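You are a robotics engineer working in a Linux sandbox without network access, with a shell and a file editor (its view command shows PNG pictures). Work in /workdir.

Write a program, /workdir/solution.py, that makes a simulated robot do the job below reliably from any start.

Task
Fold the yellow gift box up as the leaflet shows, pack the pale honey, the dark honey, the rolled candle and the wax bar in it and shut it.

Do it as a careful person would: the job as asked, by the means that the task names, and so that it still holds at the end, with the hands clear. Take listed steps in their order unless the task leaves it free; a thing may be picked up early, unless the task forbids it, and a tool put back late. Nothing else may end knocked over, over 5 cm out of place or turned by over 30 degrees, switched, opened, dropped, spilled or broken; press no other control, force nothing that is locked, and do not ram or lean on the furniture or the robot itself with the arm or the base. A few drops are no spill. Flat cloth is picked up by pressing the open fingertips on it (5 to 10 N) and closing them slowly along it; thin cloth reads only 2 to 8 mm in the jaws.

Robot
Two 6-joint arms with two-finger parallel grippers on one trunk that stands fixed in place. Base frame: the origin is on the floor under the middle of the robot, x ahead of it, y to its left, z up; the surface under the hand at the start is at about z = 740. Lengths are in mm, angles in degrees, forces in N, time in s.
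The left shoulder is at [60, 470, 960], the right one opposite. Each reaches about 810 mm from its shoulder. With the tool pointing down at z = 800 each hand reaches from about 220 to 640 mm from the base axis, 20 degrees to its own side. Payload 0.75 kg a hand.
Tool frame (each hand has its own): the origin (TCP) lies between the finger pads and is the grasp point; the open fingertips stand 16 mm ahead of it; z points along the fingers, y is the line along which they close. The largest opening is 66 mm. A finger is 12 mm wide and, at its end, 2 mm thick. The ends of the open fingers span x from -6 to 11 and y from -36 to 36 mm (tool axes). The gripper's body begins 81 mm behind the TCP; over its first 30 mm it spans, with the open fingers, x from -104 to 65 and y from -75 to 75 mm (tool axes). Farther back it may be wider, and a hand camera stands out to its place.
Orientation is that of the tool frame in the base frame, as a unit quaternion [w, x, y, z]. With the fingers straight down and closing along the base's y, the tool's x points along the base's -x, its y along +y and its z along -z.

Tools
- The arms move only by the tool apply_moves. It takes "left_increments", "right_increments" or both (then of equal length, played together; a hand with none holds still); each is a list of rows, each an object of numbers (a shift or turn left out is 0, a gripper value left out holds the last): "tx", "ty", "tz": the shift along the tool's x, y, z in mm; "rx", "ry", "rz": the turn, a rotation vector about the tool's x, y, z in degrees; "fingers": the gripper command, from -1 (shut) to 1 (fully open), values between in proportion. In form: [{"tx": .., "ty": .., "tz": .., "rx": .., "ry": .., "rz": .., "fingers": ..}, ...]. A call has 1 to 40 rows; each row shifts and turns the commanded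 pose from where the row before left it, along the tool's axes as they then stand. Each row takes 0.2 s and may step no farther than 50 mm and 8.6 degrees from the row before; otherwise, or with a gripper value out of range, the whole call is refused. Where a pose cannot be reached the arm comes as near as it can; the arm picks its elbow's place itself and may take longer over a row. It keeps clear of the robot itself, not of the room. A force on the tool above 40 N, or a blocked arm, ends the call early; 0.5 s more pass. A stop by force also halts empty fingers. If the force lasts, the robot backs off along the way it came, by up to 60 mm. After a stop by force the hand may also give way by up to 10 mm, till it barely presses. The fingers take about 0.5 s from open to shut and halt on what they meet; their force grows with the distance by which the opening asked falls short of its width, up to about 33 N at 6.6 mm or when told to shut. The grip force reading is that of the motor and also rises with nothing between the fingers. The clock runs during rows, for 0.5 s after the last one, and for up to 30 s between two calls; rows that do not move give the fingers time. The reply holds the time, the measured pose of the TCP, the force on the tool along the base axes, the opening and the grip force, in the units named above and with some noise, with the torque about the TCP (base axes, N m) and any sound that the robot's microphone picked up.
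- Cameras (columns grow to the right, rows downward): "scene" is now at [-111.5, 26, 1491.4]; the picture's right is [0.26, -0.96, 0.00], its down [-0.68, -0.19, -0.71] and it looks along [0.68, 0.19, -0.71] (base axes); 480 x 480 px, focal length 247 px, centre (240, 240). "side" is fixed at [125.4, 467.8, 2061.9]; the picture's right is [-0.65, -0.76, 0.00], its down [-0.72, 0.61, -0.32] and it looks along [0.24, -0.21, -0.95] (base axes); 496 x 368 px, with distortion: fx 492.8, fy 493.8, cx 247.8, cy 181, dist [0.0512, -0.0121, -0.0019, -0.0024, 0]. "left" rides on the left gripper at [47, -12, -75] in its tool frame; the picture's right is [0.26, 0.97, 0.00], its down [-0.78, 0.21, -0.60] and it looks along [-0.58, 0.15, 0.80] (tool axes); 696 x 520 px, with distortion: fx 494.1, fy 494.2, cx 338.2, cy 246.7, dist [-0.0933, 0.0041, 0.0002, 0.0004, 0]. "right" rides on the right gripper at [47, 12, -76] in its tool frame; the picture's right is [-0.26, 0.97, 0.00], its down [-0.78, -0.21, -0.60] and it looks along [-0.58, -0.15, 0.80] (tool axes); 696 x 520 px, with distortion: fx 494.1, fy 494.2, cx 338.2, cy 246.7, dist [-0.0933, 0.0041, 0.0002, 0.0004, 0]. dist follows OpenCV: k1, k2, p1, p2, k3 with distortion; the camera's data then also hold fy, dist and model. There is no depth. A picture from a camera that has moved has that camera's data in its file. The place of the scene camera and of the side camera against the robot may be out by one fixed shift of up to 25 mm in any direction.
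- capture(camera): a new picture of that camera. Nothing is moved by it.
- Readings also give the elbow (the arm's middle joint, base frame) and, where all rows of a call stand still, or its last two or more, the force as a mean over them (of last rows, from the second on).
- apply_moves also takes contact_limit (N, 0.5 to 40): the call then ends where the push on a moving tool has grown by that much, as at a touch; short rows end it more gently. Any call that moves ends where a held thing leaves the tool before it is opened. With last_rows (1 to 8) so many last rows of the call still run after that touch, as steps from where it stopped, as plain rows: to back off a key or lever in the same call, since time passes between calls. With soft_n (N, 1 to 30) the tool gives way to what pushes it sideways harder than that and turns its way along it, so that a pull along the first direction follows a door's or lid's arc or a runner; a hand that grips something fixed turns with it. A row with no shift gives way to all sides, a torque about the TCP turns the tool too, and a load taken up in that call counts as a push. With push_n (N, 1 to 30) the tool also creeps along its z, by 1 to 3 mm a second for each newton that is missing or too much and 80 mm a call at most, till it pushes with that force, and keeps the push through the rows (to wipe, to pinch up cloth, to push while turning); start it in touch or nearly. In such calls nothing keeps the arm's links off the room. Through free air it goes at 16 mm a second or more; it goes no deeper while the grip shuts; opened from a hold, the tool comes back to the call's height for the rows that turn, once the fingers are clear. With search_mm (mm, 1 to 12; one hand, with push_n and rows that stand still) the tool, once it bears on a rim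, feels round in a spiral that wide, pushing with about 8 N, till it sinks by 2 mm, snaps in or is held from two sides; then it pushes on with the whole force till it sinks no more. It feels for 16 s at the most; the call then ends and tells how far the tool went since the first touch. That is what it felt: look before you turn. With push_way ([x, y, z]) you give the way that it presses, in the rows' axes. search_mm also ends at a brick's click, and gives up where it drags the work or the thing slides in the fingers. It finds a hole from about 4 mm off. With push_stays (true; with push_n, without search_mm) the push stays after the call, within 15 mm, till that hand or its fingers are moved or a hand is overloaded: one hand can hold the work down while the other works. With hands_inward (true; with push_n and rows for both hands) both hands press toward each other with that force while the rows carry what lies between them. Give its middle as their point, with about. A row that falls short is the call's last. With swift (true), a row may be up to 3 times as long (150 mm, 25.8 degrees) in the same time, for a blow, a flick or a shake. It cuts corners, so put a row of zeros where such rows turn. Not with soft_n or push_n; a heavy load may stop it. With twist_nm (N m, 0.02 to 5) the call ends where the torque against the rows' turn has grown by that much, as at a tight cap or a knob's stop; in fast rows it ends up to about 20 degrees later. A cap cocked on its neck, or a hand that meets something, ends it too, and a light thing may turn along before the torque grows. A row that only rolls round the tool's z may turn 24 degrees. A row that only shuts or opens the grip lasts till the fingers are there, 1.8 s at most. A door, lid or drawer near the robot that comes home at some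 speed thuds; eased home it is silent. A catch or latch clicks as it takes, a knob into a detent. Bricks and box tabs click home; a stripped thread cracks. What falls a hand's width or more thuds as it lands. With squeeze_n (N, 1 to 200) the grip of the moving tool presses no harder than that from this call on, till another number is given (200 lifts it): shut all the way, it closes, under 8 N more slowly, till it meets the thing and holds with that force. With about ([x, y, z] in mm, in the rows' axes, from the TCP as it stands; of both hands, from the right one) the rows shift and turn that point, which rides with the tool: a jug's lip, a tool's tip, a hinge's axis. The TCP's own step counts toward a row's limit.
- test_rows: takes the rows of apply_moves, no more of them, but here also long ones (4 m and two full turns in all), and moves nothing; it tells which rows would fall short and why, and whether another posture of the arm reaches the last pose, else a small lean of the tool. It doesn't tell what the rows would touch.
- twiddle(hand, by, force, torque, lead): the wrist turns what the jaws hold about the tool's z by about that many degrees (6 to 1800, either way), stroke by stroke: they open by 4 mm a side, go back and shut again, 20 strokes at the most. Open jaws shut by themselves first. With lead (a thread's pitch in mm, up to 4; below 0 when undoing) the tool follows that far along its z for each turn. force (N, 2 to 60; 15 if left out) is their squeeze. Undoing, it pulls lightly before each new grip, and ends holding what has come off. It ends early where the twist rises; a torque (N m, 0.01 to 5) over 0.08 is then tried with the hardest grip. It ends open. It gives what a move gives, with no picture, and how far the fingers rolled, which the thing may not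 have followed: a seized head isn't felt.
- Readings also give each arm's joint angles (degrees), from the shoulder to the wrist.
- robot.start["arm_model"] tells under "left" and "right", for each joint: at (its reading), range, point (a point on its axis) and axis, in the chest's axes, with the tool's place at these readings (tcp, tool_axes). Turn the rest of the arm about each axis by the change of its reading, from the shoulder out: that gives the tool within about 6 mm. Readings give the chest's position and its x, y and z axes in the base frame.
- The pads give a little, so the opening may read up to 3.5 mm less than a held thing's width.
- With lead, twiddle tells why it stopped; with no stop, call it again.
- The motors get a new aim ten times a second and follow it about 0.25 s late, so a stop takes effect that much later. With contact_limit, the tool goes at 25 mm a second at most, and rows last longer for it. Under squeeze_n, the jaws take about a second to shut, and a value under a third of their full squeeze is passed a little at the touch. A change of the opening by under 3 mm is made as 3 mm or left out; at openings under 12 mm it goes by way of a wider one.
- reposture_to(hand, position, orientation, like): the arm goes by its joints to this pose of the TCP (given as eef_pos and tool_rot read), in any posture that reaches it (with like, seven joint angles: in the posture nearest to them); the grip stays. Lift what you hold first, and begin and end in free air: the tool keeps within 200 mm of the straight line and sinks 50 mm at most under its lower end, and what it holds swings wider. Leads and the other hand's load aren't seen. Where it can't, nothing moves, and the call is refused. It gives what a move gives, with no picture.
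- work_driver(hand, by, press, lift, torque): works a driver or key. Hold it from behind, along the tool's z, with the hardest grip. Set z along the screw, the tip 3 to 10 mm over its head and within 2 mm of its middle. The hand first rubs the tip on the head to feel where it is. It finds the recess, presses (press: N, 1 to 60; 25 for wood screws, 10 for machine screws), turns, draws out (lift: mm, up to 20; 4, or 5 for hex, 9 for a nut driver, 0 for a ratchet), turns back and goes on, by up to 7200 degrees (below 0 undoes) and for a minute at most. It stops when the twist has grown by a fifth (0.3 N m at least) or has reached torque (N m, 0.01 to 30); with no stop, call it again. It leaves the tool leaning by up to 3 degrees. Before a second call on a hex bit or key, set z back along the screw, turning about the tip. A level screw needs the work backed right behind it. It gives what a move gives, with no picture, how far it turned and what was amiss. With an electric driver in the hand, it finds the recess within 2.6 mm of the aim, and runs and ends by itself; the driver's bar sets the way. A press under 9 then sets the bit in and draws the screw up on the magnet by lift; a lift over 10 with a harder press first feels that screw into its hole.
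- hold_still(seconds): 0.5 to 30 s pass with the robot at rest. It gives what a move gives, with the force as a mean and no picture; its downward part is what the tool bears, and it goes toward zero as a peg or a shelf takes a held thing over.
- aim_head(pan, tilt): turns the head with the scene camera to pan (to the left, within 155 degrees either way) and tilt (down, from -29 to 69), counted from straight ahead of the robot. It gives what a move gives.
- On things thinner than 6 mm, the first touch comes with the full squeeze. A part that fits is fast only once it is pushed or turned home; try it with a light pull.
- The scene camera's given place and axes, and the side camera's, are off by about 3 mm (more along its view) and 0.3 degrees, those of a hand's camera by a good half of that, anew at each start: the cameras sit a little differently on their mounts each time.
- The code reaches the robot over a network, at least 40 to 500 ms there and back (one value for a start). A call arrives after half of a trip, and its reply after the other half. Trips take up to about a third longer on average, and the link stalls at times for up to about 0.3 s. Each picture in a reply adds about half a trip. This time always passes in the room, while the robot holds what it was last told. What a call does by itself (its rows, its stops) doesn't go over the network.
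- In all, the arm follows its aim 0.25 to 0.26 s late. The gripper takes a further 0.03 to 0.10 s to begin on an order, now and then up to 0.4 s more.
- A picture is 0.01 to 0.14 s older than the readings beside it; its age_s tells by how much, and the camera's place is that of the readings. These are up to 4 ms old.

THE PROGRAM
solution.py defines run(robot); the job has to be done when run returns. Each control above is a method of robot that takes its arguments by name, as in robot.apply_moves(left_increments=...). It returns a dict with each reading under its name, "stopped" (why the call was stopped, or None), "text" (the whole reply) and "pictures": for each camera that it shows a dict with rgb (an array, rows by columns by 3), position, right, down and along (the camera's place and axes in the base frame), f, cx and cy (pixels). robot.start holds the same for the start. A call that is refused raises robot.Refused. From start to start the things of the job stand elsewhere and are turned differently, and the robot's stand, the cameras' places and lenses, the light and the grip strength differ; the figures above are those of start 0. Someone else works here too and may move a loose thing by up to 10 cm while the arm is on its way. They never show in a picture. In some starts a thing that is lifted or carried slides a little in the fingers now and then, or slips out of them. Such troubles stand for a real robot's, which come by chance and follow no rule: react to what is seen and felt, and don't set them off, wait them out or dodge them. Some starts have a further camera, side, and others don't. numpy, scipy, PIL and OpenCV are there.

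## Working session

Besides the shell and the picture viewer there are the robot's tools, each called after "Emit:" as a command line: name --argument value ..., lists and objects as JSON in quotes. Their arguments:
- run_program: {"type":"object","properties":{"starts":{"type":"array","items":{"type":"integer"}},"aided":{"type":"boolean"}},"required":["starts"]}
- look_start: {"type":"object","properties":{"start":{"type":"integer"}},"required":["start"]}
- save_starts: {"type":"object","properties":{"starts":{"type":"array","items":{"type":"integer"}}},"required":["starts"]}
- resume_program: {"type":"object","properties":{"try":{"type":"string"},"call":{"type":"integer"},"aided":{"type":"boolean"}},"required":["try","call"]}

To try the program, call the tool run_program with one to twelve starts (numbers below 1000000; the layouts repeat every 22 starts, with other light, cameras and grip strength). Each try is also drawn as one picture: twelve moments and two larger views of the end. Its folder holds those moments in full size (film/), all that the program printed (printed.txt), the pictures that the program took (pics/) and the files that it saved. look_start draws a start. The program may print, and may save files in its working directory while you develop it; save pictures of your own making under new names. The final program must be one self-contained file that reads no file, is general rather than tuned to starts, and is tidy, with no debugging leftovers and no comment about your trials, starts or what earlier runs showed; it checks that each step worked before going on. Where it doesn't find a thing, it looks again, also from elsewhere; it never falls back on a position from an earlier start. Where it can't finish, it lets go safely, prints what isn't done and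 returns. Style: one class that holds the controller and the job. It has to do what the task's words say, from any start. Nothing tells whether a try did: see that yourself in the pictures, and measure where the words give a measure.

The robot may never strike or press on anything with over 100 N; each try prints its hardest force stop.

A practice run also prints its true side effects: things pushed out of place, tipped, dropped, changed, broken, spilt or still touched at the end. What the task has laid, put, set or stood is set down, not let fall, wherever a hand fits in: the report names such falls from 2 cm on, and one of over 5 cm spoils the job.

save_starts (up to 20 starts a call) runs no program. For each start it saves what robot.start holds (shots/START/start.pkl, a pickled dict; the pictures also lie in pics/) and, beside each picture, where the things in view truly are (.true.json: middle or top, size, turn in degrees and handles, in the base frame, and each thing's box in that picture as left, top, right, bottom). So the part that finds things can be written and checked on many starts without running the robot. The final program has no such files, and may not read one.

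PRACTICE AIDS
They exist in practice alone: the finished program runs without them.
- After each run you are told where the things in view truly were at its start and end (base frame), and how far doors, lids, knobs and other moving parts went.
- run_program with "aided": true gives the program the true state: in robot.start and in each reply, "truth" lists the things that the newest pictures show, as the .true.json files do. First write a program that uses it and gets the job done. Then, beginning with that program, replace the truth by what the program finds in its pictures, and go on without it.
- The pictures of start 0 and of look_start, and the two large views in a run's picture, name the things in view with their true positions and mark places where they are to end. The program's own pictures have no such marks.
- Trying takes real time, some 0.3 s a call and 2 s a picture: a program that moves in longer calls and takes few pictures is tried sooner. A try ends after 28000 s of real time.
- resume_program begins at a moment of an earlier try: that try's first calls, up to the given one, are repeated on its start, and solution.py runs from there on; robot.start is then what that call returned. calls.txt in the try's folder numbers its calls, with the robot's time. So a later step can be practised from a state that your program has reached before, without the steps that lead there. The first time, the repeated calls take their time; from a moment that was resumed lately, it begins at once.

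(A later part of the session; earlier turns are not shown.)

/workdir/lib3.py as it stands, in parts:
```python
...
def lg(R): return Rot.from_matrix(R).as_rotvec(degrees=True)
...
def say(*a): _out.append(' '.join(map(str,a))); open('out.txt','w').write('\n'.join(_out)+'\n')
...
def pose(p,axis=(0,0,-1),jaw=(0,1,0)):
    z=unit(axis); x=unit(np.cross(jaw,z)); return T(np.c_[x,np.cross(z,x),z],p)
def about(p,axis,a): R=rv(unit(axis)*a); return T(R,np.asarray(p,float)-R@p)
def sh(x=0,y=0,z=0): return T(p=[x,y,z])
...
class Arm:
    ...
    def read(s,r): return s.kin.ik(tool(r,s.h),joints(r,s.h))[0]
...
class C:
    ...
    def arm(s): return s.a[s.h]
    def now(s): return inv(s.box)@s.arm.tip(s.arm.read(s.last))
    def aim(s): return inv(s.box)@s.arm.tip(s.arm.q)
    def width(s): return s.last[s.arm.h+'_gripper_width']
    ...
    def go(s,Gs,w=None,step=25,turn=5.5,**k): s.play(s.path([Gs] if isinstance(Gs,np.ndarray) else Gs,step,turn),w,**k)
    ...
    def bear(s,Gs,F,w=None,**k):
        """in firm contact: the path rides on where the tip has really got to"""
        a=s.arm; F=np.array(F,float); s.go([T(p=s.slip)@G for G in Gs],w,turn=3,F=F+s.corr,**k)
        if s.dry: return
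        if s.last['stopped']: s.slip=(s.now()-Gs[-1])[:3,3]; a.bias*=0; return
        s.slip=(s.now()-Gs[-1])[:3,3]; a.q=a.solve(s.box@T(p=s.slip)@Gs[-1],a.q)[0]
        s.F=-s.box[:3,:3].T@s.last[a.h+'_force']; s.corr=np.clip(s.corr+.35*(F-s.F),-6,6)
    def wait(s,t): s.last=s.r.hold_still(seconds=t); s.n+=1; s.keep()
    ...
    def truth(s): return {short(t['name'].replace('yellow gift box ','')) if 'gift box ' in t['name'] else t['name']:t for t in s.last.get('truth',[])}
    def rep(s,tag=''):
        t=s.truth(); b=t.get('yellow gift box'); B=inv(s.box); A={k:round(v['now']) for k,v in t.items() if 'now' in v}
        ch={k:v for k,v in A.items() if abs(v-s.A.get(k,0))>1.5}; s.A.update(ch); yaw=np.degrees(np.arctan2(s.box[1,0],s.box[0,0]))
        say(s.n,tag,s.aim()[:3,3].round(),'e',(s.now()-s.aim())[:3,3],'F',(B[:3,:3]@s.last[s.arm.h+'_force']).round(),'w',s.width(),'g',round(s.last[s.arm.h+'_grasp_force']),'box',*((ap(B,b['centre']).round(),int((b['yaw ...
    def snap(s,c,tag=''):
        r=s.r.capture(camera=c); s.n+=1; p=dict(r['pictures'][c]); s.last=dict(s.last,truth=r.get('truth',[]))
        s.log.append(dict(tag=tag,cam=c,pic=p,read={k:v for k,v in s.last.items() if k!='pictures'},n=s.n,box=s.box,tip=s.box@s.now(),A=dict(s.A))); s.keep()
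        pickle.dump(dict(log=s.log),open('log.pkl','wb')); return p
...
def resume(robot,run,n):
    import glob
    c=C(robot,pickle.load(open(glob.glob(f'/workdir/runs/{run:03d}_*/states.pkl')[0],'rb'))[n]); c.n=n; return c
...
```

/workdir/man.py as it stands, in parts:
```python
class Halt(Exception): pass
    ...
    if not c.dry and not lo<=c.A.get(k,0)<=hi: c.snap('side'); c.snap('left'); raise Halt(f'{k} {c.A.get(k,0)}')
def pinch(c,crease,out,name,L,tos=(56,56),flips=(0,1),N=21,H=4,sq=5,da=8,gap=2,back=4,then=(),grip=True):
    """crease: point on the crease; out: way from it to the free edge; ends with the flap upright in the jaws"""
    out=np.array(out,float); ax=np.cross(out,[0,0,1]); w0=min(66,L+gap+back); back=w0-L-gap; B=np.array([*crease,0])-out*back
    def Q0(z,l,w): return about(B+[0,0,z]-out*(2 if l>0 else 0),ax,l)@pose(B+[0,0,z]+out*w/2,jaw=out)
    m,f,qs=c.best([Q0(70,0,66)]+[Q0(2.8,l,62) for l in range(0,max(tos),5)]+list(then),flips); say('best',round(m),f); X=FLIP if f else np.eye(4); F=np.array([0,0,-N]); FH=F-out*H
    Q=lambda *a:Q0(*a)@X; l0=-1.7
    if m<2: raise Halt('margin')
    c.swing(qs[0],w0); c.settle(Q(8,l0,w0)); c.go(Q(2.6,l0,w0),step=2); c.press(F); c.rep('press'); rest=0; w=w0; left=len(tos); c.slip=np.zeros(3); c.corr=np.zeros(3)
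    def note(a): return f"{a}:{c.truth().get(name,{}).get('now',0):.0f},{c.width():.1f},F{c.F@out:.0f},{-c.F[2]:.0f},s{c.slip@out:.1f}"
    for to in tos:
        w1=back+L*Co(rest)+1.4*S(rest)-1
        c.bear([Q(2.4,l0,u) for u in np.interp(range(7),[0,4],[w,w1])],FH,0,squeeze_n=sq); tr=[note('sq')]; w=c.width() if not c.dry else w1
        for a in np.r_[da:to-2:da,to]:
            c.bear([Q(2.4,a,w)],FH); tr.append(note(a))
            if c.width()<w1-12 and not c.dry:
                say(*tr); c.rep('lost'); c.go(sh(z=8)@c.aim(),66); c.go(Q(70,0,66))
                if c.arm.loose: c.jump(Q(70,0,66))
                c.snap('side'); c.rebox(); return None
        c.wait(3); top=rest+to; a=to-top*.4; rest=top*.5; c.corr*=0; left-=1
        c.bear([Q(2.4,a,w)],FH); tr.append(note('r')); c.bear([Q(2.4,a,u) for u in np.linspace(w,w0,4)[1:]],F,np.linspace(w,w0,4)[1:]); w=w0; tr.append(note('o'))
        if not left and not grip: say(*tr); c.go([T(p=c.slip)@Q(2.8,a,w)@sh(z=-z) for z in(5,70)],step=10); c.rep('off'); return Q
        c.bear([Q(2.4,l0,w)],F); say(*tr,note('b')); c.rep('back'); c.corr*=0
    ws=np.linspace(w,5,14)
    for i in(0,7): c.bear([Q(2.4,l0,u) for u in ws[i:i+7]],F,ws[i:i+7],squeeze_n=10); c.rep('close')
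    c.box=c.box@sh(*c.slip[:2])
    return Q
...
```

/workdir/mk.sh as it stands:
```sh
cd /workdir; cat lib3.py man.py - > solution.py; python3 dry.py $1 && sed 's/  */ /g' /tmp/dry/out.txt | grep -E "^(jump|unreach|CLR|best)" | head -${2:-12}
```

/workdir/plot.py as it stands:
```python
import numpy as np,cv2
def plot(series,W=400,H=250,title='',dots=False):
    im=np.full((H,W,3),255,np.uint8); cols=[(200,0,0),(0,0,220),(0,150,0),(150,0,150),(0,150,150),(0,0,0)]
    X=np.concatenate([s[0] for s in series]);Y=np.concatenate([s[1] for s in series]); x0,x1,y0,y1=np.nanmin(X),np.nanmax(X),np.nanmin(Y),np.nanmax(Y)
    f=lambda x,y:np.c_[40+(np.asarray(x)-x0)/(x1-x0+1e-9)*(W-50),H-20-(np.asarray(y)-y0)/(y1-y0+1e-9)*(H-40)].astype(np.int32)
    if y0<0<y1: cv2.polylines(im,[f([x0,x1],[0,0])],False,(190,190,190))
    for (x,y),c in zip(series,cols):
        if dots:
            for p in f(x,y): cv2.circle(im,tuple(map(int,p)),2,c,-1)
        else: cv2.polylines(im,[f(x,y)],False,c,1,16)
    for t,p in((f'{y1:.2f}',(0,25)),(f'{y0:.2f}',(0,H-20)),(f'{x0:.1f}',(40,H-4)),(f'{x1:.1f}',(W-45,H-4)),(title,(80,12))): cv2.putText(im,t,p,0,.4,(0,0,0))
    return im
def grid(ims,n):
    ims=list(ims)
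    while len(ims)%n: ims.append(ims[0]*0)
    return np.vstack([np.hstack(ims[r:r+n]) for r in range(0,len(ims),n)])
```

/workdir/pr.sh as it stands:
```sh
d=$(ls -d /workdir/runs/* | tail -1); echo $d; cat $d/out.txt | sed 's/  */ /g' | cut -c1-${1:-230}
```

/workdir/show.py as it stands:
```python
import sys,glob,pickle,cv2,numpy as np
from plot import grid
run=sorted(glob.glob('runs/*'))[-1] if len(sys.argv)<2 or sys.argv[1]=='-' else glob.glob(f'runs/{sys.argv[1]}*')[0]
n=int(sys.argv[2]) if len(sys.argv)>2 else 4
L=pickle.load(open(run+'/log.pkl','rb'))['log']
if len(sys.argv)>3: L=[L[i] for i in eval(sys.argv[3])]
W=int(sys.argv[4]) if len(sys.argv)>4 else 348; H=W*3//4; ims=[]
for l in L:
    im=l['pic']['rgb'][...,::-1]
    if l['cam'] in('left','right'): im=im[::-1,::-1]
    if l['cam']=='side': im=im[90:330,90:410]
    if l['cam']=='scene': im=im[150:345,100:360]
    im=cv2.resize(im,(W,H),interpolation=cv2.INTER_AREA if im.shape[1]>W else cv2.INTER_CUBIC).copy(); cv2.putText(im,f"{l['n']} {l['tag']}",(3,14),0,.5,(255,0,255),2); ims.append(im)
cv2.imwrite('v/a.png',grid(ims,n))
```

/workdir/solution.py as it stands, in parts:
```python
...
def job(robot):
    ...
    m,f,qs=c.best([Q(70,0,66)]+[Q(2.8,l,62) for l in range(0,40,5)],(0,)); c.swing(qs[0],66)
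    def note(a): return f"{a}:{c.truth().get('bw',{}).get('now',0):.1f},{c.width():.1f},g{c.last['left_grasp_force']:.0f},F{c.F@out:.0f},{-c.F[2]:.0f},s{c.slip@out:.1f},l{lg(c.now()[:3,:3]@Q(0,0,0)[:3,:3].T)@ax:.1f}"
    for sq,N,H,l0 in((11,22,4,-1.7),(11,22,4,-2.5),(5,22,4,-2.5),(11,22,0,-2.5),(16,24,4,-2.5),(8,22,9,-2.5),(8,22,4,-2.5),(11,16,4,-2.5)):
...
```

```bash
cd /workdir && ./pr.sh 330
```

```text
/workdir/runs/037_start0
(11, 22, 4, -1.7) sq:0.1,62.6,g9,F-16,22,s1.2,l-1.4 8:9.2,62.5,g9,F-12,13,s1.6,l7.8 16:0.4,46.3,g0,F2,11,s-3.8,l15.5
13 [ 91. -101. 70.] e [ 0.9 -0.8 -1. ] F [-9. 2. 1.] w 66.1 g 0 box [-0. -0. 2.] 0 0 
(11, 22, 4, -2.5) sq:0.1,64.3,g10,F-10,22,s0.9,l-2.4 8:10.6,63.7,g10,F-11,15,s0.3,l8.1 16:18.5,63.4,g9,F-11,14,s0.0,l16.1 20:22.8,63.0,g10,F-9,14,s-0.1,l20.1 r:3.0,32.0,g0,F10,24,s-4.8,l-1.9
24 STOP stopped in row 2 (left hand): the force on the tool passed its limit at 44 N (the readings are from after the 
27 [ 81. -101. 70.] e [-0.4 1.9 -9.5] F [10. -4. -3.] w 65.9 g 0 box [ 0. -0. 4.] 0 3 bw=4
(5, 22, 4, -2.5) sq:4.0,63.2,g7,F-8,21,s1.8,l-2.2 8:14.3,62.8,g6,F-11,14,s1.6,l7.7 16:22.7,62.5,g4,F-8,16,s1.6,l16.0 20:26.7,62.3,g4,F-9,17,s1.5,l19.9 r:4.5,63.2,g8,F3,21,s1.2,l-1.2
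40 [ 86. -103. 70.] e [ 1.1 0.5 -0.3] F [ 1. -1. -5.] w 66.1 g 0 box [0. 0. 2.] 0 0 
(11, 22, 0, -2.5) sq:5.0,63.7,g10,F-1,23,s0.7,l-2.2 8:15.8,63.4,g9,F-8,16,s0.2,l7.8 16:24.6,62.8,g9,F-8,17,s-0.1,l16.1 20:28.8,62.5,g8,F-5,16,s0.2,l20.1 r:6.0,61.7,g12,F4,19,s0.8,l-1.1
53 [ 88. -101. 70.] e [0.7 0.1 0.4] F [ 1. -0. -5.] w 66.1 g 0 box [-0. 0. 2.] 0 0 bw=7
(16, 24, 4, -2.5) sq:6.8,62.8,g15,F-15,24,s1.7,l-2.2 8:14.9,55.4,g14,F-2,8,s-0.9,l7.7 16:22.4,55.3,g17,F-13,15,s-1.5,l16.1 20:26.1,55.3,g16,F-9,17,s-1.3,l19.9 r:8.3,55.3,g17,F9,25,s-2.9,l-1.2
62 STOP stopped in row 1 (left hand): the force on the tool passed its limit at 57 N (the readings are from after the 
65 [ 93. -103. 70.] e [ -1.2 -0.3 -10.4] F [ 8. -2. -4.] w 60.3 g 0 box [ 0. 0. 57.] 0 4 rbe=-3 rlw=-2 row=-5 lid=-2
(8, 22, 9, -2.5) sq:7.3,56.0,g8,F-14,19,s3.0,l-1.9 8:12.5,55.4,g6,F-13,14,s0.1,l7.5 16:20.5,55.4,g6,F-11,16,s-1.1,l15.8 20:24.4,55.4,g7,F-12,16,s-2.6,l19.8 r:8.4,55.6,g7,F6,23,s-6.8,l-1.4
76 STOP stopped in row 1 (left hand): the force on the tool passed its limit at 54 N (the readings are from after the 
79 [ 92. -106. 70.] e [ -1.2 2.1 -10.1] F [10. -4. -4.] w 61.6 g 0 box [ 0. -0. 59.] 0 5 
(8, 22, 4, -2.5) sq:7.3,56.2,g7,F-12,18,s3.8,l-1.6 8:12.3,55.6,g6,F-13,14,s4.1,l7.9 16:20.2,55.6,g5,F-8,18,s4.3,l15.9 20:23.8,55.4,g6,F-9,16,s4.4,l19.7 r:8.7,55.8,g6,F7,21,s3.0,l-1.2
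90 STOP stopped in row 2 (left hand): the force on the tool passed its limit at 51 N (the readings are from after the 
93 [ 92. -104. 70.] e [ 0.3 0.5 -5.1] F [ 3. -1. -3.] w 61.7 g 0 box [ 0. -0. 62.] 0 5 
(11, 16, 4, -2.5) sq:7.4,56.0,g9,F-6,12,s3.9,l-1.8 8:11.8,55.6,g9,F-11,11,s1.9,l7.6 16:20.1,55.4,g9,F-10,12,s1.9,l15.9 20:24.0,55.4,g9,F-8,14,s1.8,l19.9 r:8.9,55.6,g10,F7,16,s-0.5,l-1.5
103 STOP stopped in row 2 (left hand): the force on the tool passed its limit at 42 N (the readings are from after the 
106 [ 94. -103. 70.] e [-1.8 -0.1 -9.8] F [ 9. -5. -3.] w 61.7 g 0 box [-0. 0. 60.] 0 6 
```

```bash
cd /workdir && python3 - <<'E'
s=open('man.py').read()
s=s.replace("N=21,H=4,sq=5,","N=21,H=3,sq=6,").replace("l0=-1.7","l0=-2.6")
s=s.replace("FH,0,squeeze_n=sq); tr=[note('sq')]; w=c.width() if not c.dry else w1","FH,w1-(6 if rest else 2),squeeze_n=sq); tr=[note('sq')]; w=c.width() if not c.dry else w1")
s=s.replace("c.bear([Q(2.4,a,w)],FH); tr.append(note(a))\n            if c.width()<w1-12 and not c.dry:","c.bear([Q(2.4,a,w)],FH,w-7); tr.append(note(a))\n            if c.width()<w-5.5 and not c.dry:")
s=s.replace("c.rep('lost'); c.go(sh(z=8)@c.aim(),66); c.go(Q(70,0,66))","c.rep('lost'); c.go(sh(z=6)@c.aim()); c.go([sh(z=9)@c.aim(),Q(70,0,66)],66)")
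s=s.replace("{c.width():.1f},F","{c.width():.1f},g{c.last['left_grasp_force']:.0f},F")
open('man.py','w').write(s)
E
./mk.sh < job.txt
```

```text
dry ok 89
best 17 0
best 24 0
best 30.833232372278495 0 [[-30. 22. 101. 40. 91. 119.]
```

Emit:
resume_program --try "026_start0" --call 1 --aided true

```text
start 0: the program ran to its end; ended at 42 s after 27 calls; force stops 0; side effects: none; picture: runs/038_start0/film.png
truly, at the start (base frame, mm): yellow gift box middle [401.0, 294.0, 741.0], turned -104.0 degrees; pale honey middle [479.0, -148.0, 767.0], turned 146.0 degrees; yellow gift box inside top [405.0, 293.0, 743.0], turned -104.0 degrees; dark honey middle [413.0, -103.0, 767.0], turned 146.0 degrees; rolled candle middle [536.0, -65.0, 765.0], turned 146.0 degrees; wax bar middle [469.0, -20.0, 758.0], turned -124.0 degrees; yellow gift box right outer wall middle [370.0, 173.0, 741.0], turned to -0.0 degrees (shut 90.0, open 0.0); yellow gift box right front ear middle [288.0, 204.0, 741.0], turned to -0.0 degrees (shut 90.0, open 0.0); honey gift fittings board middle [474.0, -84.0, 744.0], turned 146.0 degrees; yellow gift box right wall top middle [361.0, 139.0, 741.0], turned to 0.0 degrees (shut 90.0, open 0.0); yellow gift box front wall middle [316.0, 316.0, 741.0], turned to 0.0 degrees (shut 90.0, open 0.0); yellow gift box right back ear middle [456.0, 161.0, 741.0], turned to 0.0 degrees (shut 90.0, open 0.0); yellow gift box right inner wall middle [353.0, 106.0, 741.0], turned to 0.0 degrees (shut 90.0, open 0.0); yellow gift box back wall middle [486.0, 272.0, 741.0], turned to -0.0 degrees (shut 90.0, open 0.0); yellow gift box left front ear middle [345.0, 427.0, 741.0], turned to -0.0 degrees (shut 90.0, open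 0.0); yellow gift box left outer wall middle [432.0, 415.0, 741.0], turned to -0.0 degrees (shut 90.0, open 0.0)
truly, at the end (base frame, mm): yellow gift box middle [401.0, 295.0, 742.0], turned -104.0 degrees; pale honey middle [479.0, -148.0, 767.0], turned 146.0 degrees; yellow gift box inside top [405.0, 294.0, 743.0], turned -104.0 degrees; dark honey middle [413.0, -103.0, 767.0], turned 146.0 degrees; rolled candle middle [536.0, -65.0, 765.0], turned 146.0 degrees; wax bar middle [469.0, -20.0, 758.0], turned -124.0 degrees; yellow gift box right back ear middle [457.0, 162.0, 742.0], turned to 0.3 degrees (shut 90.0, open 0.0); yellow gift box right outer wall middle [370.0, 174.0, 741.0], turned to -0.0 degrees (shut 90.0, open 0.0); yellow gift box right lid wing middle [545.0, 149.0, 742.0], turned to 0.6 degrees (shut 90.0, open 0.0); yellow gift box right wall top middle [362.0, 140.0, 742.0], turned to 0.0 degrees (shut 90.0, open 0.0); yellow gift box back wall middle [487.0, 273.0, 742.0], turned to 0.0 degrees (shut 90.0, open 0.0); yellow gift box right inner wall middle [353.0, 107.0, 742.0], turned to -0.0 degrees (shut 90.0, open 0.0); yellow gift box lid middle [570.0, 251.0, 742.0], turned to 0.1 degrees (shut 90.0, open 0.0); yellow gift box right front ear middle [289.0, 205.0, 742.0], turned to 0.1 degrees (shut 90.0, open 0.0); yellow gift box tuck flap middle [650.0, 231.0, 742.0], turned to 0.0 degrees (shut 90.0, open 0.0); yellow gift box front wall middle [316.0, 316.0, 742.0], turned to 0.0 degrees (shut 90.0, open 0.0)
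truly, parts that move: yellow gift box right outer wall turns from 90 (shut) to 0 (open) degrees: -0 at the start, -0 to -0 on the way, -0 at the end; yellow gift box right front ear turns from 90 (shut) to 0 (open) degrees: -0 at the start, -0 to 0.1 on the way, 0.1 at the end; yellow gift box right wall top turns from 90 (shut) to 0 (open) degrees: 0 at the start, 0 to 0 on the way, 0 at the end; yellow gift box front wall turns from 90 (shut) to 0 (open) degrees: 0 at the start, 0 to 0 on the way, 0 at the end; yellow gift box right back ear turns from 90 (shut) to 0 (open) degrees: 0 at the start, 0 to 5.6 on the way, 0.3 at the end; yellow gift box right inner wall turns from 90 (shut) to 0 (open) degrees: 0 at the start, 0 to 0 on the way, -0 at the end; yellow gift box back wall turns from 90 (shut) to 0 (open) degrees: -0 at the start, -0 to 10.3 on the way, 0 at the end; yellow gift box left front ear turns from 90 (shut) to 0 (open) degrees: -0 at the start, -0 to -0 on the way, -0 at the end
```

```bash
cd /workdir && ./pr.sh 330; python3 show.py - 3
```

```text
/workdir/runs/038_start0
best 17 0
7 press [ 86. -102. 1.] e [ 1. 0. -0.4] F [ 8. -2. 25.] w 65.7 g 0 box [ 0. -0. 2.] 0 0 
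sq:0,64.4,g6,F-9,21,s2.3 8:10,63.4,g6,F-10,15,s1.0 16:1,57.8,g0,F-5,18,s-1.5
10 lost [ 82. -102. 10.] e [-0. 0. -0.] F [ 5. -1. 18.] w 57.8 g 0 box [ 0. -0. 2.] 0 0 
best 16 0
17 press [ 86. -102. 1.] e [ 2.3 -0.7 -0.3] F [ 7. -2. 20.] w 66.1 g 0 box [ 0. -0. 2.] 0 0 
sq:1,62.5,g4,F-15,21,s2.5 8:10,62.3,g4,F-9,14,s2.6 16:0,54.4,g0,F-3,18,s-0.2
20 lost [ 82. -103. 10.] e [-0. 0. -0.] F [ 3. -1. 18.] w 54.4 g 0 box [ 0. -0. 2.] 0 0 
25 [ 84. -103. 110.] e [ 1.9 -0.9 2.3] F [-0. 0. -6.] w 65.7 g 0 box [-0. 0. 2.] 0 0 
HALT bw 0
```

```bash
cd /workdir && ./mk.sh <<'E' >/dev/null
def job(robot):
    c=resume(robot,38,9); c.slip=np.array([1.,0,0]); c.corr=np.array([4.,0,-2.])
    out=np.array([1.,0,0]); ax=np.cross(out,[0,0,1]); B=np.array([52.6,-102,0])
    Q=lambda z,l,w: about(B+[0,0,z]-out*(2 if l>0 else 0),ax,l)@pose(B+[0,0,z]+out*w/2,jaw=out)
    c.slip=(c.aim()-Q(2.4,8,64.4))[:3,3]; q0=c.arm.read(c.last)
    for a in np.arange(9,21,1.):
        c.bear([Q(2.4,a,64.4)],[-3,0,-21],57.4); t=c.truth(); q=c.arm.read(c.last)
        say(a,[t.get(k,{}).get('now') for k in('bw','rbe','lid')],c.width(),c.last['left_grasp_force'],'F',c.F.round(),'s',c.slip,'r',lg(c.now()[:3,:3]@Q(0,0,0)[:3,:3].T),'dq',(q-q0).round(1),'dir',c.arm.dir); q0=q
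        if a in(10,13): c.snap('left')
        if c.width()<58.5: break
E
```

```text
(no output)
```

Emit:
resume_program --try "038_start0" --call 9 --aided true

```text
start 0: the program ran to its end; ended at 30 s after 14 calls; force stops 0; side effects: gift right side is still touched; picture: runs/039_start0/film.png
truly, at the start (base frame, mm): yellow gift box middle [401.0, 294.0, 741.0], turned -104.0 degrees; pale honey middle [479.0, -148.0, 767.0], turned 146.0 degrees; yellow gift box inside top [405.0, 293.0, 743.0], turned -104.0 degrees; dark honey middle [413.0, -103.0, 767.0], turned 146.0 degrees; rolled candle middle [536.0, -65.0, 765.0], turned 146.0 degrees; wax bar middle [469.0, -20.0, 758.0], turned -124.0 degrees; yellow gift box right outer wall middle [370.0, 173.0, 741.0], turned to -0.0 degrees (shut 90.0, open 0.0); yellow gift box right front ear middle [288.0, 204.0, 741.0], turned to -0.0 degrees (shut 90.0, open 0.0); honey gift fittings board middle [474.0, -84.0, 744.0], turned 146.0 degrees; yellow gift box right wall top middle [361.0, 139.0, 741.0], turned to 0.0 degrees (shut 90.0, open 0.0); yellow gift box front wall middle [316.0, 316.0, 741.0], turned to 0.0 degrees (shut 90.0, open 0.0); yellow gift box right back ear middle [456.0, 161.0, 741.0], turned to 0.0 degrees (shut 90.0, open 0.0); yellow gift box right inner wall middle [353.0, 106.0, 741.0], turned to 0.0 degrees (shut 90.0, open 0.0); yellow gift box back wall middle [486.0, 272.0, 741.0], turned to -0.0 degrees (shut 90.0, open 0.0); yellow gift box left front ear middle [345.0, 427.0, 741.0], turned to -0.0 degrees (shut 90.0, open 0.0); yellow gift box left outer wall middle [432.0, 415.0, 741.0], turned to -0.0 degrees (shut 90.0, open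 0.0)
truly, at the end (base frame, mm): yellow gift box middle [402.0, 294.0, 742.0], turned -105.0 degrees; pale honey middle [479.0, -148.0, 767.0], turned 146.0 degrees; yellow gift box inside top [406.0, 293.0, 743.0], turned -105.0 degrees; dark honey middle [413.0, -103.0, 767.0], turned 146.0 degrees; rolled candle middle [536.0, -65.0, 765.0], turned 146.0 degrees; wax bar middle [469.0, -20.0, 758.0], turned -124.0 degrees; yellow gift box right back ear middle [457.0, 161.0, 742.0], turned to 0.8 degrees (shut 90.0, open 0.0); yellow gift box right outer wall middle [371.0, 173.0, 741.0], turned to 0.0 degrees (shut 90.0, open 0.0); yellow gift box right wall top middle [362.0, 139.0, 741.0], turned to 0.0 degrees (shut 90.0, open 0.0); yellow gift box right lid wing middle [545.0, 148.0, 742.0], turned to 0.0 degrees (shut 90.0, open 0.0); yellow gift box back wall middle [487.0, 272.0, 742.0], turned to 0.0 degrees (shut 90.0, open 0.0); yellow gift box right inner wall middle [353.0, 106.0, 742.0], turned to -0.0 degrees (shut 90.0, open 0.0); yellow gift box lid middle [571.0, 250.0, 742.0], turned to 0.1 degrees (shut 90.0, open 0.0); yellow gift box right front ear middle [289.0, 204.0, 742.0], turned to 0.1 degrees (shut 90.0, open 0.0); yellow gift box front wall middle [317.0, 316.0, 742.0], turned to 0.0 degrees (shut 90.0, open 0.0); yellow gift box tuck flap middle [651.0, 229.0, 742.0], turned to -0.1 degrees (shut 90.0, open 0.0)
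truly, parts that move: yellow gift box right outer wall turns from 90 (shut) to 0 (open) degrees: -0 at the start, -0 to -0 on the way, 0 at the end; yellow gift box right front ear turns from 90 (shut) to 0 (open) degrees: -0 at the start, -0 to 0.1 on the way, 0.1 at the end; yellow gift box right wall top turns from 90 (shut) to 0 (open) degrees: 0 at the start, 0 to 0 on the way, 0 at the end; yellow gift box front wall turns from 90 (shut) to 0 (open) degrees: 0 at the start, 0 to 0 on the way, 0 at the end; yellow gift box right back ear turns from 90 (shut) to 0 (open) degrees: 0 at the start, 0 to 4.3 on the way, 0.8 at the end; yellow gift box right inner wall turns from 90 (shut) to 0 (open) degrees: 0 at the start, 0 to 0 on the way, -0 at the end; yellow gift box back wall turns from 90 (shut) to 0 (open) degrees: -0 at the start, -0 to 7.7 on the way, 0 at the end; yellow gift box left front ear turns from 90 (shut) to 0 (open) degrees: -0 at the start, -0 to -0 on the way, -0 at the end
```

```bash
cd /workdir && ./pr.sh 330; python3 show.py - 2 "[0,-1]" 696
```

```text
/workdir/runs/039_start0
9.0 [0.9, 0.3, 0.0] 63.5 6.7 F [-15. 4. -23.] s [ 1.3 0.1 -6.3] r [-0.4 1.5 -0.1] dq [ 0.1 -0.7 1.3 -0.1 -1.5 0.1] dir [ 1. -1. 1. -1. -1. 1.]
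10.0 [2.2, 0.5, 0.0] 63.5 7.2 F [-10. 3. -29.] s [ 1.5 0.1 -6.4] r [-0.5 0.2 0. ] dq [ 0.2 -0.8 1.4 -0.5 -1.8 0.5] dir [ 1. -1. 1. -1. -1. 1.]
11.0 [3.2, 0.8, -0.0] 63.5 7.5 F [ -8. 0. -28.] s [ 1.8 0. -6.5] r [-0.6 -0.8 0. ] dq [ 0.1 -0.6 1.2 -0.3 -1.5 0.3] dir [ 1. -1. 1. -1. -1. 1.]
12.0 [3.8, 1.4, -0.0] 63.5 6.6 F [ -5. -1. -29.] s [ 2. 0. -6.7] r [-0.6 -1.4 -0.1] dq [ 0.1 -0.4 0.6 -0.3 -0.8 0.2] dir [ 1. -1. 1. -1. -1. 1.]
13.0 [4.5, 2.1, -0.0] 63.5 7.0 F [ -3. -2. -27.] s [ 2.3 0. -6.7] r [-0.6 -2.3 -0.1] dq [ 0.2 -0.5 0.9 -0.5 -1.2 0.5] dir [ 1. -1. 1. -1. -1. 1.]
14.0 [5.6, 2.3, -0.0] 63.5 6.3 F [ -4. -1. -28.] s [ 2. -0.2 -6.6] r [-0.6 -3.3 -0.1] dq [ 0.2 -0.6 1.2 -0.5 -1.5 0.5] dir [ 1. -1. 1. -1. -1. 1.]
15.0 [6.9, 3.1, -0.0] 63.4 6.2 F [ -3. -1. -28.] s [ 2.4 -0.2 -6.5] r [-0.5 -4.6 -0.1] dq [ 0.3 -0.7 1.4 -1. -1.9 1. ] dir [ 1. -1. 1. -1. -1. 1.]
16.0 [7.7, 4.3, -0.0] 63.4 6.1 F [ -2. -1. -28.] s [ 2.7 -0.1 -6.7] r [-0.5 -5.5 -0.2] dq [ 0.1 -0.4 0.9 -0.5 -1.2 0.4] dir [ 1. -1. 1. -1. -1. 1.]
17.0 [0.0, 0.8, 0.1] 60.8 1.6 F [ 2. -2. -30.] s [ 1.6 -0.4 -6.6] r [-0.6 -6.6 -0.3] dq [ 0.3 -0.7 1.5 -0.6 -1.7 0.6] dir [ 1. -1. 1. -1. -1. 1.]
18.0 [0.0, 0.8, 0.1] 58.9 0.3 F [ -2. 1. -28.] s [ 0.6 -0.3 -7. ] r [-0.5 -7. -0.3] dq [ 0.2 -0.4 0.8 -0.5 -0.8 0.5] dir [ 1. -1. 1. -1. -1. 1.]
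19.0 [0.0, 0.8, 0.1] 58.5 0.0 F [ -5. -0. -28.] s [ 0.4 -0.4 -6.8] r [-0.7 -8.7 -0.4] dq [ 0.3 -0.9 1.8 -1. -2.4 0.9] dir [ 1. -1. 1. -1. -1. 1.]
20.0 [0.0, 0.8, 0.1] 58.5 0.1 F [ -4. -0. -27.] s [ 0.6 -0.5 -7. ] r [-0.6 -9.6 -0.5] dq [ 0.2 -0.4 0.8 -0.8 -1.2 0.8] dir [ 1. -1. 1. -1. -1. 1.]
```

View /workdir/v/a.png

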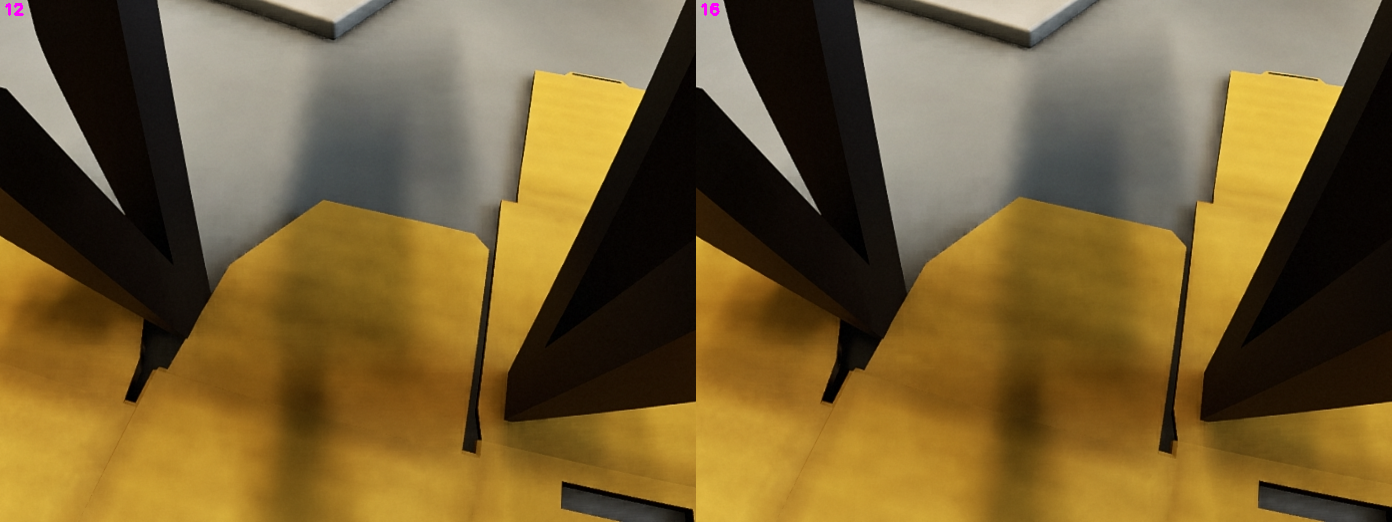

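```bash
cd /workdir && python3 - <<'E'
s=open('man.py').read()
s=s.replace("N=21,H=3,sq=6,","N=21,H=10,sq=8,")
open('man.py','w').write(s)
s=open('lib3.py').read()
s=s.replace("s.corr=np.clip(s.corr+.35*(F-s.F),-6,6)","s.corr[2]=np.clip(s.corr[2]+.35*(F-s.F)[2],-6,6)")
open('lib3.py','w').write(s)
E
./mk.sh < job.txt
```

```text
dry ok 89
best 17 0
best 24 0
best 30.833232372278495 0 [[-30. 22. 101. 40. 91. 119.]
```

Emit:
resume_program --try "026_start0" --call 1 --aided true

```text
start 0: the program ran to its end; ended at 69 s after 31 calls; force stops 0; side effects: gift right back ear is still touched; gift right side is still touched; gift right dust is still touched; picture: runs/040_start0/film.png
truly, at the start (base frame, mm): yellow gift box middle [401.0, 294.0, 741.0], turned -104.0 degrees; pale honey middle [479.0, -148.0, 767.0], turned 146.0 degrees; yellow gift box inside top [405.0, 293.0, 743.0], turned -104.0 degrees; dark honey middle [413.0, -103.0, 767.0], turned 146.0 degrees; rolled candle middle [536.0, -65.0, 765.0], turned 146.0 degrees; wax bar middle [469.0, -20.0, 758.0], turned -124.0 degrees; yellow gift box right outer wall middle [370.0, 173.0, 741.0], turned to -0.0 degrees (shut 90.0, open 0.0); yellow gift box right front ear middle [288.0, 204.0, 741.0], turned to -0.0 degrees (shut 90.0, open 0.0); honey gift fittings board middle [474.0, -84.0, 744.0], turned 146.0 degrees; yellow gift box right wall top middle [361.0, 139.0, 741.0], turned to 0.0 degrees (shut 90.0, open 0.0); yellow gift box front wall middle [316.0, 316.0, 741.0], turned to 0.0 degrees (shut 90.0, open 0.0); yellow gift box right back ear middle [456.0, 161.0, 741.0], turned to 0.0 degrees (shut 90.0, open 0.0); yellow gift box right inner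 wall middle [353.0, 106.0, 741.0], turned to 0.0 degrees (shut 90.0, open 0.0); yellow gift box back wall middle [486.0, 272.0, 741.0], turned to -0.0 degrees (shut 90.0, open 0.0); yellow gift box left front ear middle [345.0, 427.0, 741.0], turned to -0.0 degrees (shut 90.0, open 0.0); yellow gift box left outer wall middle [432.0, 415.0, 741.0], turned to -0.0 degrees (shut 90.0, open 0.0)
truly, at the end (base frame, mm): yellow gift box middle [319.0, 303.0, 842.0], turned -106.0 degrees; pale honey middle [479.0, -148.0, 767.0], turned 146.0 degrees; yellow gift box inside top [322.0, 303.0, 843.0], turned -106.0 degrees; dark honey middle [413.0, -103.0, 767.0], turned 146.0 degrees; rolled candle middle [536.0, -65.0, 765.0], turned 146.0 degrees; wax bar middle [469.0, -20.0, 758.0], turned -124.0 degrees; yellow gift box right back ear middle [368.0, 172.0, 869.0], turned to -2.3 degrees (shut 90.0, open 0.0); yellow gift box right lid wing middle [450.0, 161.0, 902.0], turned to -2.9 degrees (shut 90.0, open 0.0); yellow gift box right outer wall middle [284.0, 184.0, 849.0], turned to -7.8 degrees (shut 90.0, open 0.0); yellow gift box right wall top middle [275.0, 150.0, 847.0], turned to 1.2 degrees (shut 90.0, open 0.0); yellow gift box back wall middle [401.0, 281.0, 860.0], turned to 18.4 degrees (shut 90.0, open 0.0); yellow gift box right inner wall middle [266.0, 117.0, 847.0], turned to 0.9 degrees (shut 90.0, open 0.0); yellow gift box lid middle [478.0, 262.0, 893.0], turned to -2.1 degrees (shut 90.0, open 0.0); yellow gift box right front ear middle [204.0, 217.0, 844.0], turned to 0.2 degrees (shut 90.0, open 0.0); yellow gift box tuck flap middle [553.0, 244.0, 923.0], turned to 0.0 degrees (shut 90.0, open 0.0); yellow gift box front wall middle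 [234.0, 327.0, 833.0], turned to 0.0 degrees (shut 90.0, open 0.0)
truly, parts that move: yellow gift box right outer wall turns from 90 (shut) to 0 (open) degrees: -0 at the start, -7.8 to 0.7 on the way, -7.8 at the end; yellow gift box right front ear turns from 90 (shut) to 0 (open) degrees: -0 at the start, -0 to 0.6 on the way, 0.2 at the end; yellow gift box right wall top turns from 90 (shut) to 0 (open) degrees: 0 at the start, 0 to 1.2 on the way, 1.2 at the end; yellow gift box front wall turns from 90 (shut) to 0 (open) degrees: 0 at the start, 0 to 0 on the way, 0 at the end; yellow gift box right back ear turns from 90 (shut) to 0 (open) degrees: 0 at the start, -4.1 to 9.2 on the way, -2.3 at the end; yellow gift box right inner wall turns from 90 (shut) to 0 (open) degrees: 0 at the start, 0 to 0.9 on the way, 0.9 at the end; yellow gift box back wall turns from 90 (shut) to 0 (open) degrees: -0 at the start, -0 to 46.9 on the way, 18.4 at the end; yellow gift box left front ear turns from 90 (shut) to 0 (open) degrees: -0 at the start, -0 to -0 on the way, -0 at the end
```

```bash
cd /workdir && ./pr.sh 330; python3 show.py - 3
```

```text
/workdir/runs/040_start0
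best 17 0
7 press [ 86. -102. 1.] e [-0.5 0.3 -0.3] F [-2. 1. 23.] w 65.5 g 0 box [ 0. -0. 2.] 0 0 
15 STOP stopped in row 4 (left hand): the held thing left the tool; the commanded pose is now the measured one
sq:0,64.1,g5,F-11,18,s1.4 8:10,63.4,g8,F-14,16,s-1.6 16:18,63.0,g7,F-13,18,s-4.4 24:26,62.5,g5,F-11,17,s-7.5 32:35,61.7,g8,F-12,15,s-10.1 40:42,60.8,g5,F-9,15,s-14.8 r:13,57.2,g0,F-9,15,s-24.1 o:14,64.4,g0,F4,10,s-26.6 b:8,64.6,g0,F9,18,s-26.1
17 back [ 59. -104. 1.] e [ 0. 0. -0.] F [-9. 5. 18.] w 64.6 g 0 box [-25. -0. 2.] 0 0 bw=8
sq:8,56.0,g7,F-15,12,s-27.7 8:15,55.6,g6,F-11,12,s-33.8 16:23,55.6,g5,F-11,14,s-38.0 24:31,55.4,g6,F-8,14,s-42.6 32:39,55.4,g5,F-9,12,s-46.6 40:47,55.4,g5,F-3,20,s-52.3 r:23,55.6,g6,F1,18,s-58.4 o:22,58.9,g0,F8,17,s-62.3
27 off [ 3. -112. 76.] e [ 1.5 -2.2 6.1] F [ 7. -4. -5.] w 59.2 g 0 box [-83. -12. 64.] -1 5 rbe=-2 rlw=-3 row=-8 bw=21 lid=-2
29 [ 3. -112. 116.] e [ 1.5 -1.8 7.2] F [ 0. -0. -6.] w 59.4 g 0 box [-83. -12. 102.] -1 7 bw=18
HALT bw 18
```

```bash
cd /workdir && python3 - <<'E'
s=open('man.py').read()
s=s.replace("N=21,H=10,sq=8,","N=22,H=5,sq=11,")
s=s.replace("c.bear([Q(2.4,l0,u) for u in np.interp(range(7),[0,4],[w,w1])],FH,w1-(6 if rest else 2),squeeze_n=sq)","c.bear([Q(2.4,l0,u) for u in np.interp(range(7),[0,4],[w,w1])],FH,w1-(8 if rest else 2),squeeze_n=7)")
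s=s.replace("for a in np.r_[da:to-2:da,to]:","for a in np.r_[3,10:to-3:da,to]:")
s=s.replace("FH,w-7); tr","FH,w-7,squeeze_n=sq if a>3 else 8); tr")
s=s.replace("        c.bear([Q(2.4,l0,w)],F); say(","        l0=0 if left else -1; c.bear([Q(2.4,l0,w)],F); say(")
s=s.replace("rest=top*.5;","rest=top*.55-sag;").replace("a=to-top*.4;","a=to-top*.4-sag;").replace("grip=True):","grip=True,sag=3):")
open('man.py','w').write(s)
E
sed -i 's/tos=(40,40),grip=False/tos=(46,50),grip=False,sag=10/' job.txt; ./mk.sh < job.txt
```

```text
dry ok 95
best 16 0
best 24 0
best 30.833232372278495 0 [[-30. 22. 101. 40. 91. 119.]
```

Emit:
resume_program --try "026_start0" --call 1 --aided true

```text
start 0: the program ran to its end; ended at 65 s after 37 calls; force stops 0; side effects: none; picture: runs/041_start0/film.png
truly, at the start (base frame, mm): yellow gift box middle [401.0, 294.0, 741.0], turned -104.0 degrees; pale honey middle [479.0, -148.0, 767.0], turned 146.0 degrees; yellow gift box inside top [405.0, 293.0, 743.0], turned -104.0 degrees; dark honey middle [413.0, -103.0, 767.0], turned 146.0 degrees; rolled candle middle [536.0, -65.0, 765.0], turned 146.0 degrees; wax bar middle [469.0, -20.0, 758.0], turned -124.0 degrees; yellow gift box right outer wall middle [370.0, 173.0, 741.0], turned to -0.0 degrees (shut 90.0, open 0.0); yellow gift box right front ear middle [288.0, 204.0, 741.0], turned to -0.0 degrees (shut 90.0, open 0.0); honey gift fittings board middle [474.0, -84.0, 744.0], turned 146.0 degrees; yellow gift box right wall top middle [361.0, 139.0, 741.0], turned to 0.0 degrees (shut 90.0, open 0.0); yellow gift box front wall middle [316.0, 316.0, 741.0], turned to 0.0 degrees (shut 90.0, open 0.0); yellow gift box right back ear middle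 [456.0, 161.0, 741.0], turned to 0.0 degrees (shut 90.0, open 0.0); yellow gift box right inner wall middle [353.0, 106.0, 741.0], turned to 0.0 degrees (shut 90.0, open 0.0); yellow gift box back wall middle [486.0, 272.0, 741.0], turned to -0.0 degrees (shut 90.0, open 0.0); yellow gift box left front ear middle [345.0, 427.0, 741.0], turned to -0.0 degrees (shut 90.0, open 0.0); yellow gift box left outer wall middle [432.0, 415.0, 741.0], turned to -0.0 degrees (shut 90.0, open 0.0)
truly, at the end (base frame, mm): yellow gift box middle [372.0, 303.0, 752.0], turned -102.0 degrees; pale honey middle [479.0, -148.0, 767.0], turned 146.0 degrees; yellow gift box inside top [376.0, 302.0, 753.0], turned -102.0 degrees; dark honey middle [413.0, -103.0, 767.0], turned 146.0 degrees; rolled candle middle [536.0, -65.0, 765.0], turned 146.0 degrees; wax bar middle [469.0, -20.0, 758.0], turned -124.0 degrees; yellow gift box right back ear middle [433.0, 173.0, 742.0], turned to 1.0 degrees (shut 90.0, open 0.0); yellow gift box right lid wing middle [521.0, 165.0, 742.0], turned to 0.0 degrees (shut 90.0, open 0.0); yellow gift box right outer wall middle [347.0, 180.0, 752.0], turned to 0.1 degrees (shut 90.0, open 0.0); yellow gift box right wall top middle [340.0, 146.0, 752.0], turned to 0.1 degrees (shut 90.0, open 0.0); yellow gift box back wall middle [457.0, 285.0, 742.0], turned to 10.5 degrees (shut 90.0, open 0.0); yellow gift box right inner wall middle [333.0, 113.0, 752.0], turned to 0.0 degrees (shut 90.0, open 0.0); yellow gift box lid middle [542.0, 268.0, 742.0], turned to 0.2 degrees (shut 90.0, open 0.0); yellow gift box right front ear middle [266.0, 207.0, 768.0], turned to 0.5 degrees (shut 90.0, open 0.0); yellow gift box tuck flap middle [623.0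, 251.0, 742.0], turned to -0.0 degrees (shut 90.0, open 0.0); yellow gift box front wall middle [288.0, 320.0, 768.0], turned to 0.0 degrees (shut 90.0, open 0.0)
truly, parts that move: yellow gift box right outer wall turns from 90 (shut) to 0 (open) degrees: -0 at the start, -0 to 0.4 on the way, 0.1 at the end; yellow gift box right front ear turns from 90 (shut) to 0 (open) degrees: -0 at the start, -0 to 0.5 on the way, 0.5 at the end; yellow gift box right wall top turns from 90 (shut) to 0 (open) degrees: 0 at the start, 0 to 0.1 on the way, 0.1 at the end; yellow gift box front wall turns from 90 (shut) to 0 (open) degrees: 0 at the start, 0 to 0 on the way, 0 at the end; yellow gift box right back ear turns from 90 (shut) to 0 (open) degrees: 0 at the start, 0 to 9.2 on the way, 1 at the end; yellow gift box right inner wall turns from 90 (shut) to 0 (open) degrees: 0 at the start, 0 to 0 on the way, 0 at the end; yellow gift box back wall turns from 90 (shut) to 0 (open) degrees: -0 at the start, -0 to 43.2 on the way, 10.5 at the end; yellow gift box left front ear turns from 90 (shut) to 0 (open) degrees: -0 at the start, -0 to -0 on the way, -0 at the end
```

```bash
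cd /workdir && ./pr.sh 330; python3 show.py - 3
```

```text
/workdir/runs/041_start0
best 16 0
7 press [ 86. -102. 1.] e [ 1.1 0.1 -0.3] F [ 2. -0. 24.] w 65.5 g 0 box [ 0. -0. 2.] 0 0 
sq:0,64.3,g6,F-13,21,s2.7 3:5,63.2,g9,F-11,17,s1.5 10:12,62.8,g9,F-12,15,s0.6 18:20,62.5,g9,F-13,16,s-0.4 26:29,61.9,g10,F-11,17,s-2.2 34:35,59.0,g7,F-11,14,s-5.2 42:43,58.3,g4,F-7,17,s-8.9
14 lost [ 67. -101. 23.] e [-0. -0. -0.] F [ 7. 1. 17.] w 58.3 g 4 box [-14. -1. 2.] 1 0 rbe=9 bw=43
15 STOP stopped in row 1 (left hand): the held thing left the tool; the commanded pose is now the measured one
best 17 0
24 press [ 86. -102. 1.] e [-1.2 0.7 -0.2] F [-2. -0. 18.] w 66.1 g 0 box [1. 0. 6.] 0 4 rbe=0 bw=4
sq:3,64.6,g9,F-5,24,s0.9 3:6,64.4,g8,F-12,14,s-0.2 10:13,64.1,g10,F-13,16,s-1.0 18:22,63.5,g9,F-13,15,s-2.0 26:30,63.0,g9,F-10,17,s-3.1 34:35,58.3,g4,F-9,15,s-5.4
30 lost [ 74. -101. 20.] e [-0. 0. -0.] F [ 9. -1. 15.] w 58.3 g 4 box [-9. -0. 2.] 0 0 rbe=4 bw=35
35 [ 95. -104. 110.] e [ 1.5 -0.1 1.5] F [ 2. 0. -5.] w 66.1 g 0 box [-0. -0. 12.] 0 11 rbe=1 bw=10
HALT bw 10
```

```bash
cd /workdir && python3 - <<'E'
s=open('man.py').read()
s=s.replace("N=22,H=5,sq=11,","N=24,H=7,sq=10,")
s=s.replace("squeeze_n=sq if a>3 else 8)","squeeze_n=sq if 3<a<20 else 8)")
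s=s.replace("if c.width()<w-5.5 and not c.dry:","if (c.width()<w-5.5 and c.last['left_grasp_force']<2.5 or c.last['stopped']) and not c.dry:")
open('man.py','w').write(s)
s=open('lib3.py').read()
s=s.replace("s.corr[2]+.35*(F-s.F)[2],-6,6)","s.corr[2]+.5*(F-s.F)[2],-14,8)")
open('lib3.py','w').write(s)
E
./mk.sh < job.txt
```

```text
dry ok 95
best 16 0
best 24 0
best 30.833232372278495 0 [[-30. 22. 101. 40. 91. 119.]
```

Emit:
resume_program --try "026_start0" --call 1 --aided true

```text
start 0: the program crashed; ended at 156 s after 79 calls; force stops 0; side effects: none; picture: runs/042_start0/film.png
truly, at the start (base frame, mm): yellow gift box middle [401.0, 294.0, 741.0], turned -104.0 degrees; pale honey middle [479.0, -148.0, 767.0], turned 146.0 degrees; yellow gift box inside top [405.0, 293.0, 743.0], turned -104.0 degrees; dark honey middle [413.0, -103.0, 767.0], turned 146.0 degrees; rolled candle middle [536.0, -65.0, 765.0], turned 146.0 degrees; wax bar middle [469.0, -20.0, 758.0], turned -124.0 degrees; yellow gift box right outer wall middle [370.0, 173.0, 741.0], turned to -0.0 degrees (shut 90.0, open 0.0); yellow gift box right front ear middle [288.0, 204.0, 741.0], turned to -0.0 degrees (shut 90.0, open 0.0); honey gift fittings board middle [474.0, -84.0, 744.0], turned 146.0 degrees; yellow gift box right wall top middle [361.0, 139.0, 741.0], turned to 0.0 degrees (shut 90.0, open 0.0); yellow gift box front wall middle [316.0, 316.0, 741.0], turned to 0.0 degrees (shut 90.0, open 0.0); yellow gift box right back ear middle [456.0, 161.0, 741.0], turned to 0.0 degrees (shut 90.0, open 0.0); yellow gift box right inner wall middle [353.0, 106.0, 741.0], turned to 0.0 degrees (shut 90.0, open 0.0); yellow gift box back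 wall middle [486.0, 272.0, 741.0], turned to -0.0 degrees (shut 90.0, open 0.0); yellow gift box left front ear middle [345.0, 427.0, 741.0], turned to -0.0 degrees (shut 90.0, open 0.0); yellow gift box left outer wall middle [432.0, 415.0, 741.0], turned to -0.0 degrees (shut 90.0, open 0.0)
truly, at the end (base frame, mm): yellow gift box middle [330.0, 301.0, 742.0], turned -100.0 degrees; pale honey middle [479.0, -148.0, 767.0], turned 146.0 degrees; yellow gift box inside top [334.0, 300.0, 743.0], turned -100.0 degrees; dark honey middle [413.0, -103.0, 767.0], turned 146.0 degrees; rolled candle middle [536.0, -65.0, 765.0], turned 146.0 degrees; wax bar middle [469.0, -20.0, 758.0], turned -124.0 degrees; yellow gift box right outer wall middle [309.0, 178.0, 742.0], turned to -0.0 degrees (shut 90.0, open 0.0); yellow gift box right front ear middle [225.0, 203.0, 742.0], turned to 1.3 degrees (shut 90.0, open 0.0); yellow gift box front wall middle [244.0, 316.0, 742.0], turned to 0.2 degrees (shut 90.0, open 0.0); yellow gift box right wall top middle [302.0, 144.0, 742.0], turned to 0.2 degrees (shut 90.0, open 0.0); yellow gift box right back ear middle [393.0, 173.0, 755.0], turned to 0.6 degrees (shut 90.0, open 0.0); yellow gift box back wall middle [414.0, 286.0, 755.0], turned to 25.1 degrees (shut 90.0, open 0.0); yellow gift box right inner wall middle [296.0, 110.0, 742.0], turned to 0.0 degrees (shut 90.0, open 0.0); yellow gift box right lid wing middle [474.0, 169.0, 791.0], turned to 1.4 degrees (shut 90.0, open 0.0); yellow gift box lid middle [492.0, 272.0, 790.0], turned to -1.7 degrees (shut 90.0, open 0.0); yellow gift box left front ear middle [265.0, 429.0, 742.0], turned to 0.0 degrees (shut 90.0, open 0.0)
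truly, parts that move: yellow gift box right outer wall turns from 90 (shut) to 0 (open) degrees: -0 at the start, -0 to 3.9 on the way, -0 at the end; yellow gift box right front ear turns from 90 (shut) to 0 (open) degrees: -0 at the start, -0 to 2.5 on the way, 1.3 at the end; yellow gift box right wall top turns from 90 (shut) to 0 (open) degrees: 0 at the start, 0 to 0.2 on the way, 0.2 at the end; yellow gift box front wall turns from 90 (shut) to 0 (open) degrees: 0 at the start, 0 to 0.4 on the way, 0.2 at the end; yellow gift box right back ear turns from 90 (shut) to 0 (open) degrees: 0 at the start, -0.2 to 9.1 on the way, 0.6 at the end; yellow gift box right inner wall turns from 90 (shut) to 0 (open) degrees: 0 at the start, 0 to 0 on the way, 0 at the end; yellow gift box back wall turns from 90 (shut) to 0 (open) degrees: -0 at the start, -0 to 65 on the way, 25.1 at the end; yellow gift box left front ear turns from 90 (shut) to 0 (open) degrees: -0 at the start, -0 to -0 on the way, 0 at the end
Traceback (most recent call last):
  File "solution.py", line 224, in run
    try: job(robot)
         ~~~^^^^^^^
  File "solution.py", line 290, in job
    frontwall(c,Q,goal); c.snap('side'); c.rep(); c.rebox(); need(c,'fw',70)
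    ~~~~~~~~~^^^^^^^^^^
  File "solution.py", line 262, in frontwall
    G=Q(12,0,2.8); G0=inv(panel('fw',dict(fw=90)))@pose([-56.5,G[1,3],24],jaw=G[:3,1]); H=lambda th:panel('fw',dict(fw=th))@G0
TypeError: 'NoneType' object is not callable
```

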